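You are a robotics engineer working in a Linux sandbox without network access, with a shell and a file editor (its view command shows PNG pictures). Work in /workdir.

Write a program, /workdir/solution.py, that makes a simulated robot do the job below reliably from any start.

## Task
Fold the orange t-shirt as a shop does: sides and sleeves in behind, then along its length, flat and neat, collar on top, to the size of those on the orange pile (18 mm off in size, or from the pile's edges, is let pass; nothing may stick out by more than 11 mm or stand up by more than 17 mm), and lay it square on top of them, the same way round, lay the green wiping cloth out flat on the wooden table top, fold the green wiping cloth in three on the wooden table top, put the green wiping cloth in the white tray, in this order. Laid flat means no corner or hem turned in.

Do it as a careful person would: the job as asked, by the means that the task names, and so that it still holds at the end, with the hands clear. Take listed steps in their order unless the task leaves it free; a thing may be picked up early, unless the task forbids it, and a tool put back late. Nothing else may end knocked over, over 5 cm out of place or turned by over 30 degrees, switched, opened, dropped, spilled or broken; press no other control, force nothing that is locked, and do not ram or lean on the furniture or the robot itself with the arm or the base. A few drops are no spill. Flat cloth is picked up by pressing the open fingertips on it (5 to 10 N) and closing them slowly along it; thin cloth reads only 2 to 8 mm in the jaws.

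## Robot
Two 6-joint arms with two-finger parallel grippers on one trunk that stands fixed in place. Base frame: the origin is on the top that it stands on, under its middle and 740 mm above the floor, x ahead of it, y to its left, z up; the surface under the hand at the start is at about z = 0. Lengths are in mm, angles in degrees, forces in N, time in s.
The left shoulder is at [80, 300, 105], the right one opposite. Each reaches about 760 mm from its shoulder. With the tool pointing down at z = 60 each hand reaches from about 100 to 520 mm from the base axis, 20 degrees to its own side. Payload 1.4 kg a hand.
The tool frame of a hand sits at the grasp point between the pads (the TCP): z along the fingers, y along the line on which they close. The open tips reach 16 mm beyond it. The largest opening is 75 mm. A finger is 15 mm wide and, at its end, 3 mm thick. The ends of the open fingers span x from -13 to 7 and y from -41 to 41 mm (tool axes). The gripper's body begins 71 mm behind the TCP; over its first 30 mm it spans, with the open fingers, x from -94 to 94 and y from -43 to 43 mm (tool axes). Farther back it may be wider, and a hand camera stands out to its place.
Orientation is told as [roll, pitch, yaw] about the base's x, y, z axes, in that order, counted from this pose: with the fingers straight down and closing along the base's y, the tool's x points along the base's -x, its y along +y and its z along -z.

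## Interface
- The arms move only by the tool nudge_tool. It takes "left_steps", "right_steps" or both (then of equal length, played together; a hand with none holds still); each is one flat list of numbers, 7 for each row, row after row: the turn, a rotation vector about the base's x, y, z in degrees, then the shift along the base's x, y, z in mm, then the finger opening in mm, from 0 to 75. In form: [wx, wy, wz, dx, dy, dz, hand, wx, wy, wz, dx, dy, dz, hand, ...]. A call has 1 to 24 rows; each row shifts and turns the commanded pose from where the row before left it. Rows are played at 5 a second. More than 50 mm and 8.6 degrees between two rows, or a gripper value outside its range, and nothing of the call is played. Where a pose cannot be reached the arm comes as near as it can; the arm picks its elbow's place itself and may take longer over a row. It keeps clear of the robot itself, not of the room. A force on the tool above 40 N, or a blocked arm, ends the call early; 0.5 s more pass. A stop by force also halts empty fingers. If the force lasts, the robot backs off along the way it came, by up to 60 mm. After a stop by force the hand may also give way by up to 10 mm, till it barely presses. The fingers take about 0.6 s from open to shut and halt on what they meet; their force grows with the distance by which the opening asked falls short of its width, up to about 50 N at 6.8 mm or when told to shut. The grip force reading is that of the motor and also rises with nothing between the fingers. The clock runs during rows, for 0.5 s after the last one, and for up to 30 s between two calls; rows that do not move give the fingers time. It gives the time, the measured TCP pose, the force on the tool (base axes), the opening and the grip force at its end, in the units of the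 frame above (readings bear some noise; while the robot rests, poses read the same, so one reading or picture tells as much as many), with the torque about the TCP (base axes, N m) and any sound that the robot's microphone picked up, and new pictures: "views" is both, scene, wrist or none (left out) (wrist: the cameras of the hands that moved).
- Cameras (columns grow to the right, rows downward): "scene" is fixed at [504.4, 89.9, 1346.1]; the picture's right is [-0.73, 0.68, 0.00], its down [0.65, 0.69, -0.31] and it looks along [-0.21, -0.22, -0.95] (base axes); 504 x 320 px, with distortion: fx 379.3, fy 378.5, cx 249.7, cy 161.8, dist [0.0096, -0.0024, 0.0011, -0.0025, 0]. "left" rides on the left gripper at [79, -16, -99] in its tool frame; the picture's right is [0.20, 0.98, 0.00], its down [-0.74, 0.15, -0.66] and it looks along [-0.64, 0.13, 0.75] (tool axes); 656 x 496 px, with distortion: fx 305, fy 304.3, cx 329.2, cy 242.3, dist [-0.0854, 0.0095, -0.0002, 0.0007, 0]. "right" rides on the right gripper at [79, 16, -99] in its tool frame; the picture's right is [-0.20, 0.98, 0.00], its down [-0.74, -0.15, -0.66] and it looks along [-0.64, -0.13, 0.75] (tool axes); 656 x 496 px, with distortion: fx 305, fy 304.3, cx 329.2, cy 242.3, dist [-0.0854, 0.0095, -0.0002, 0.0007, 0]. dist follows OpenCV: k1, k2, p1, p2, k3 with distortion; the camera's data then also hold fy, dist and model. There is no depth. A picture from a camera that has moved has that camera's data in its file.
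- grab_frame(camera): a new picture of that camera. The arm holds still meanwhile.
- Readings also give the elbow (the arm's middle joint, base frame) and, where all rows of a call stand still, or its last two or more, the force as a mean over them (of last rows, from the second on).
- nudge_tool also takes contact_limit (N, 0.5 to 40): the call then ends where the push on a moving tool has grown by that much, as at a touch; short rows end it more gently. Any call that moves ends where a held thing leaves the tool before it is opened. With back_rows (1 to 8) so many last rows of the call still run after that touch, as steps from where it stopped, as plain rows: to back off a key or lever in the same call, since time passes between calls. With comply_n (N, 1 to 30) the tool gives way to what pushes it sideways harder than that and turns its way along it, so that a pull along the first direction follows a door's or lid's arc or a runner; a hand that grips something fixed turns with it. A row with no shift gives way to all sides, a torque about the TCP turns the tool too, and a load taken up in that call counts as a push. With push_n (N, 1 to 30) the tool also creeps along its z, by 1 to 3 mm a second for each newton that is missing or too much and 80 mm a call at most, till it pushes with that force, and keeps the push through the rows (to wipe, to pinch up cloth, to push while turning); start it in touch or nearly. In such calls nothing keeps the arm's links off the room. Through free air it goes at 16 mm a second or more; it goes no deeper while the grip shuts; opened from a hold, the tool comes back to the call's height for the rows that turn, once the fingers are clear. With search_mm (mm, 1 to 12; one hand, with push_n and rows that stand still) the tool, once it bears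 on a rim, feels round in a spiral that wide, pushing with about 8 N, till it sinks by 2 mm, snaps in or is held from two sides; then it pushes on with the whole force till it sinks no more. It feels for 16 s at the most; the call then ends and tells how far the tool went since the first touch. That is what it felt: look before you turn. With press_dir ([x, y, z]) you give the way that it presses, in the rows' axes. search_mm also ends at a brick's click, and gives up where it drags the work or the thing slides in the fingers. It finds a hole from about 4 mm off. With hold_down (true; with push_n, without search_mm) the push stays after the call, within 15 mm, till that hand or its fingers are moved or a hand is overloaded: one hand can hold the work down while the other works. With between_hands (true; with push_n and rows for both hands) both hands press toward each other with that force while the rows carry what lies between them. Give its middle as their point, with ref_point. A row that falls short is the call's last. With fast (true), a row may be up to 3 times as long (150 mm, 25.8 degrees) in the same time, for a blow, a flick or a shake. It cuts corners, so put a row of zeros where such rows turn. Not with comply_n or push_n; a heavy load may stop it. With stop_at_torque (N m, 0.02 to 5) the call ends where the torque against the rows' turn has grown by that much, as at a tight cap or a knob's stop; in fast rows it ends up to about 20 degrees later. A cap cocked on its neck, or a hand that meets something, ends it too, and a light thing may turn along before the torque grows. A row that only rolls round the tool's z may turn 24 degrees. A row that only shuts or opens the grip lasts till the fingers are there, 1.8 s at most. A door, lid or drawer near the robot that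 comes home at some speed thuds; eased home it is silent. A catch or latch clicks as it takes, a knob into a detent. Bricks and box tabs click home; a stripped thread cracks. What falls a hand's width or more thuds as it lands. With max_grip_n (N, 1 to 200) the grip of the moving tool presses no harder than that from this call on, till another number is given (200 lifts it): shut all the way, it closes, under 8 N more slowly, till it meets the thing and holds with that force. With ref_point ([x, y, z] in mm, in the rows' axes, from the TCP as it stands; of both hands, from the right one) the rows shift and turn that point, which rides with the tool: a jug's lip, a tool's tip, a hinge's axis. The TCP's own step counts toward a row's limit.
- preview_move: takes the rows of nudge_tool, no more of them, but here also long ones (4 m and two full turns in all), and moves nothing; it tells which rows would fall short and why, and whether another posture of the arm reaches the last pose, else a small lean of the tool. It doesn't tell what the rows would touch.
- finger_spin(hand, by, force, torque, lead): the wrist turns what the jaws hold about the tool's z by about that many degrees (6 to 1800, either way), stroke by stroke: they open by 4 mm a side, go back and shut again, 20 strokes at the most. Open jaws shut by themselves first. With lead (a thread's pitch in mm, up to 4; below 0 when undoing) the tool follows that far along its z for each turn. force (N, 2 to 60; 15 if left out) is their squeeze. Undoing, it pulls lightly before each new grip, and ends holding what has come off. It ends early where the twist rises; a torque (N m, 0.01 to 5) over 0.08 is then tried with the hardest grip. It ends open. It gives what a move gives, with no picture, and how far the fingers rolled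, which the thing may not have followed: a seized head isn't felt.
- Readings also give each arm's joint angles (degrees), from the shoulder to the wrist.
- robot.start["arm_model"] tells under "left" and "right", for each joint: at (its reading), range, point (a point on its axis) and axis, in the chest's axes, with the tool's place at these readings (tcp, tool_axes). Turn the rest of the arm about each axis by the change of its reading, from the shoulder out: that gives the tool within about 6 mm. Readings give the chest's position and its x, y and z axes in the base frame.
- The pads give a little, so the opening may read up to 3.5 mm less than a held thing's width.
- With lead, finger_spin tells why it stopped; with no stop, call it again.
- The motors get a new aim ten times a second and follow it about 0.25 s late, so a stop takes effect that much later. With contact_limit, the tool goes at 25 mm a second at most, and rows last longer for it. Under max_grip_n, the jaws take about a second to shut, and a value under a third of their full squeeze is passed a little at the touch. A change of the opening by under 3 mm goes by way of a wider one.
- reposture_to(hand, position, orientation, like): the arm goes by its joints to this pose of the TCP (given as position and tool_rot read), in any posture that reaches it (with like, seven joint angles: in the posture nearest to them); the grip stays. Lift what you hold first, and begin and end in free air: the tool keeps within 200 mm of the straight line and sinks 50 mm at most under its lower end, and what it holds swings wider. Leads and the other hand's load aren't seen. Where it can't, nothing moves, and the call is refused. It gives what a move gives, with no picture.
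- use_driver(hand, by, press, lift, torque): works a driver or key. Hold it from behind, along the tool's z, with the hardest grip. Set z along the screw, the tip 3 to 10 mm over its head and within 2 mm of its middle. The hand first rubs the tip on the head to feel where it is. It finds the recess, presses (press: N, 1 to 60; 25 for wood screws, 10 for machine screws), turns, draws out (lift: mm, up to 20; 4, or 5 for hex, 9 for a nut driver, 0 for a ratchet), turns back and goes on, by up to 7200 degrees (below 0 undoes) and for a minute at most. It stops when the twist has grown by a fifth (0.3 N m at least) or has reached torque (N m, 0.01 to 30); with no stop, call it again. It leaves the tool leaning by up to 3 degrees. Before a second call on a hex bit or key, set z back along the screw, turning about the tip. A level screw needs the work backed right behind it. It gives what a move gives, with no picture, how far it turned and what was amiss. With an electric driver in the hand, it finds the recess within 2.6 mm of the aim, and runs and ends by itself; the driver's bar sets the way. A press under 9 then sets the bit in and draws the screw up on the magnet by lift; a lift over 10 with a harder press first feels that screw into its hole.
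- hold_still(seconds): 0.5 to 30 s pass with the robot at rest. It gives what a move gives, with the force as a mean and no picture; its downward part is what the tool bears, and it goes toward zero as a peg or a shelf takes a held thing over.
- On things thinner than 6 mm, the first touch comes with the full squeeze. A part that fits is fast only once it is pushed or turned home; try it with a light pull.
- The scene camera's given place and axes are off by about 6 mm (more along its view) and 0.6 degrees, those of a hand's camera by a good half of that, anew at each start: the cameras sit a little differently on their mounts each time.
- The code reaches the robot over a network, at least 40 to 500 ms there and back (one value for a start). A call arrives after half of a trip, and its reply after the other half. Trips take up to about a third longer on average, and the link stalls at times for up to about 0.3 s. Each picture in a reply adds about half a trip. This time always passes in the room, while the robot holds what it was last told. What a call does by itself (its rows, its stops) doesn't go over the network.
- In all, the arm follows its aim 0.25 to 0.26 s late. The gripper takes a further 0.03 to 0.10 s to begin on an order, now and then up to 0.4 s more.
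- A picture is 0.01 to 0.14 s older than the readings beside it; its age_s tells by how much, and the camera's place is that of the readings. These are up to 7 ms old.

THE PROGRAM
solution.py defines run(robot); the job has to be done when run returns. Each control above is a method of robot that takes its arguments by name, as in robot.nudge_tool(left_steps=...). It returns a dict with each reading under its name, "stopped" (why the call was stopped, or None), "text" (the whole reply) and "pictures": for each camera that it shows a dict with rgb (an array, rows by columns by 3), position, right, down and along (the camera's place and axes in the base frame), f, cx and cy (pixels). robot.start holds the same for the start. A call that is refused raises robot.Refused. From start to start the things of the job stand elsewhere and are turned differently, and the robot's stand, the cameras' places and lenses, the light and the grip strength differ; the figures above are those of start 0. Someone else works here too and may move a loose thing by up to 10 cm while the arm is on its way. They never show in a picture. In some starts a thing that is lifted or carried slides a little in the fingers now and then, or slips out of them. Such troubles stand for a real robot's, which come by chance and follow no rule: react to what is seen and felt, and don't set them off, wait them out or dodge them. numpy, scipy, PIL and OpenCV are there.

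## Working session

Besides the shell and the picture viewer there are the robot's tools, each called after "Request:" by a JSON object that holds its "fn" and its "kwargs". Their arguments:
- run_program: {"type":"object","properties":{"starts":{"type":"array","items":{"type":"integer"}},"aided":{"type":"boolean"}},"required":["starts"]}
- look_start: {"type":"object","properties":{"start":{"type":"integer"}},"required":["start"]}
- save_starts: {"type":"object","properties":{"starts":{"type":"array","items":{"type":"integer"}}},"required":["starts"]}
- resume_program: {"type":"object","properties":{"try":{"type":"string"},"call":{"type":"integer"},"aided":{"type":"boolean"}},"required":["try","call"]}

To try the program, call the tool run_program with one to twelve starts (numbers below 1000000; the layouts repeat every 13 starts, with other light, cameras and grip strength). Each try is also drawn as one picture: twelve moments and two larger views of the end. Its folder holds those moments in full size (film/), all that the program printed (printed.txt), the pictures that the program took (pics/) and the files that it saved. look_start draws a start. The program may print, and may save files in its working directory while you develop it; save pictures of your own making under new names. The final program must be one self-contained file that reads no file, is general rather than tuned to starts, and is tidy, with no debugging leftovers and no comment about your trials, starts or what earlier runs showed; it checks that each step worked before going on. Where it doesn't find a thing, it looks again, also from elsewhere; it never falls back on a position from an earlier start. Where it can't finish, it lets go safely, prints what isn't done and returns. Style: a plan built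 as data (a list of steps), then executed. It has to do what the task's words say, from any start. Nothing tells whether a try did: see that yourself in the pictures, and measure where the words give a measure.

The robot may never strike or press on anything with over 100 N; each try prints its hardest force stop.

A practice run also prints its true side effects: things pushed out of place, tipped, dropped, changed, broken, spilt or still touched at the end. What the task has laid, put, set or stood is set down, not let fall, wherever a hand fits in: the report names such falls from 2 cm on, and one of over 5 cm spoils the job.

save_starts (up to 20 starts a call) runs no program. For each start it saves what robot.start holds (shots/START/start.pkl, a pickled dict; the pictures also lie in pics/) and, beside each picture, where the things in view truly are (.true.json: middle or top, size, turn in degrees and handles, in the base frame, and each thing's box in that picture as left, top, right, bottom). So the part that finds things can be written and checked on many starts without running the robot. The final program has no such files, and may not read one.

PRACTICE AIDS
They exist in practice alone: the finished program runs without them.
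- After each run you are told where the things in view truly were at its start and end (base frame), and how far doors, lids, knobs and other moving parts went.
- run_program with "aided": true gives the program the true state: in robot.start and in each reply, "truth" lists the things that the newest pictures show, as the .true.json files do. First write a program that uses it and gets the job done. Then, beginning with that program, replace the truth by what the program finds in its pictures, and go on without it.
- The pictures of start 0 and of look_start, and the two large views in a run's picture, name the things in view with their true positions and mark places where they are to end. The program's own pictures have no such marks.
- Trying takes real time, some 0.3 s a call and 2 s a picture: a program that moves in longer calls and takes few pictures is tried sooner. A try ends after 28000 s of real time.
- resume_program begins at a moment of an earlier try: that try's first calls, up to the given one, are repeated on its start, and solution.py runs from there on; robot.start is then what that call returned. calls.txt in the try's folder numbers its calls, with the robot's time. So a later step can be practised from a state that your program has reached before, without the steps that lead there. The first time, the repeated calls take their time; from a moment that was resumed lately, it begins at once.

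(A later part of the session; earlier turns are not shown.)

View /workdir/v/a.png

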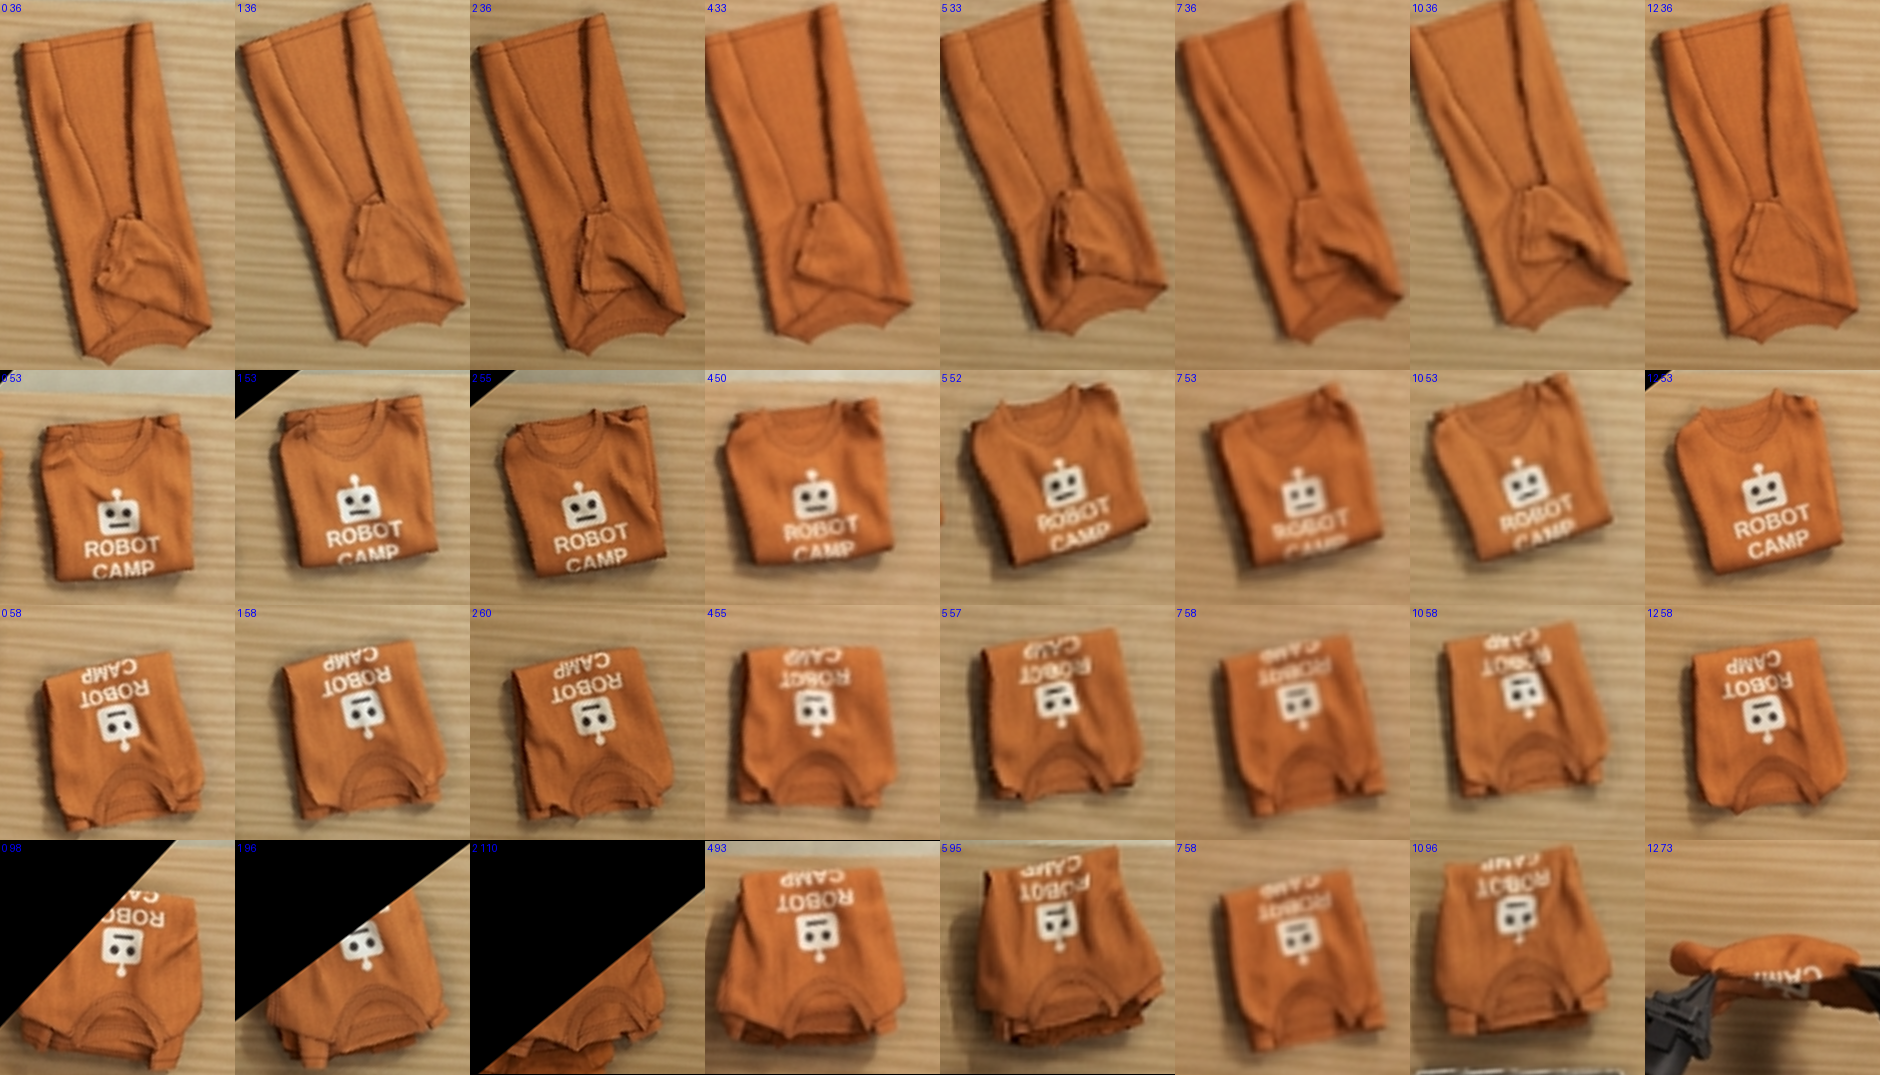

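```bash
cd /workdir && grep -E "^(STEP|thirds|TRUTH|lay|SETB|MISS)" runs/020_start8/log.txt | sed -n '1,200p' | cut -c1-210 | grep -n -A14 "lay -1" | head -50; ls runs/020_start8/film runs/020_start8/pics | head -30
```

```text
runs/020_start8/film:
00_0s.png
01_45s.png
02_82s.png
03_120s.png
04_175s.png
05_242s.png
06_315s.png
07_392s.png
08_459s.png
09_521s.png
10_573s.png
11_649s.png

runs/020_start8/pics:
000_left.json
000_left.png
000_right.json
000_right.png
000_scene.json
000_scene.png
002_scene.json
002_scene.png
012_scene.json
012_scene.png
014_right.json
014_right.png
026_scene.json
026_scene.png
028_left.json
```

```bash
cd /workdir && for s in 3 8; do echo == $s; grep -E "^(STEP|thirds|TRUTH|lay|SETB|MISS)" runs/020_start$s/log.txt | cut -c1-200 | sed "s/'//g; s/\.0//g" | grep -n -B3 -A6 "STEP fold the green" | head -24; done
```

```text
== 3
52-thirds 3 -164 5 12 378 245 0.999 [6.  8.4 7.9 9.1]
53-thirds 1 -164 5 12 378 245 0.999 [6.  8.4 7.9 9.1]
54-thirds 3 -164 5 12 378 245 0.999 [6.  8.4 7.9 9.1]
55:STEP fold the green cloth in three call 259 t 327.2
56-MISS [left, right]
57-MISS [left]
58-MISS [left]
59-SETBACK the fingers shut on nothing
60-TRUTH 299 368.1 {centre: [454, -240, 2], top_z: 12, own_corners: [[611, -79, 9], [656, -319, 11], [294, -403, 1], [248, -158, 1]], lies_open: 0.98}
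61-thirds 1 -164 4 12 377 240 0.995 [4.5 8.3 8.  9.3]
62-thirds 3 -164 4 12 377 240 0.995 [4.5 8.3 8.  9.3]
63:STEP fold the green cloth in three call 299 t 368.1
64-MISS [left, right]
65-MISS [left, right]
66-MISS [left]
67-SETBACK the fingers shut on nothing
68-TRUTH 342 412 {centre: [456, -241, 2], top_z: 13, own_corners: [[616, -82, 9], [648, -324, 11], [303, -406, 1], [247, -160, 1]], lies_open: 0.96}
69-thirds 1 -158 1 13 373 239 0.99 [ 4.3  4.6 18.5 10.3]
== 8
```

```bash
cd /workdir && python3 -c "
from PIL import Image
d='runs/020_start3/'
W=Image.new('RGB',(1968,900))
for k,f in enumerate(['w_255_glaid','w_256_glaid','w_265_press','w_266_press']):
    W.paste(Image.open(d+f+'.png').crop((0,0,656,450)).rotate(180).point(lambda v:int(255*(v/255)**0.75)),(656*(k%3),450*(k//3)))
for k,n in enumerate([238,259,299]):
    W.paste(Image.open(d+f'top_{n}_s.png').crop((320,20,620,380)).resize((375,450),Image.LANCZOS),(656+375*k,450))
W.save('v/a.png')"; grep -E "^(TRUTH|lay)" runs/020_start3/log.txt | cut -c1-200 | sed "s/'//g; s/\.0//g" | grep -B6 "TRUTH 259"
```

```text
lay 1 flips True slant -1 {left: (-79, 1), right: (-74, -4)}
TRUTH 198 256.9 {centre: [510, -226, 6], top_z: 53, own_corners: [[626, -86, 52], [685, -305, 20], [350, -387, 1], [322, -152, 1]], lies_open: 0.9}
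TRUTH 201 261.7 {centre: [511, -225, 2], top_z: 17, own_corners: [[622, -77, 10], [674, -312, 6], [351, -387, 1], [323, -152, 1]], lies_open: 0.92}
TRUTH 238 300.9 {centre: [512, -224, 2], top_z: 17, own_corners: [[619, -75, 10], [674, -311, 6], [354, -384, 1], [309, -142, 1]], lies_open: 0.91}
lay -1 flips False slant 0 {left: (-80, 2), right: (-77, -1)}
TRUTH 254 321.8 {centre: [454, -239, 4], top_z: 38, own_corners: [[615, -79, 9], [660, -318, 11], [305, -399, 26], [257, -163, 15]], lies_open: 0.98}
TRUTH 259 327.2 {centre: [454, -240, 1], top_z: 13, own_corners: [[615, -79, 9], [660, -318, 11], [293, -403, 1], [247, -163, 1]], lies_open: 1}
```

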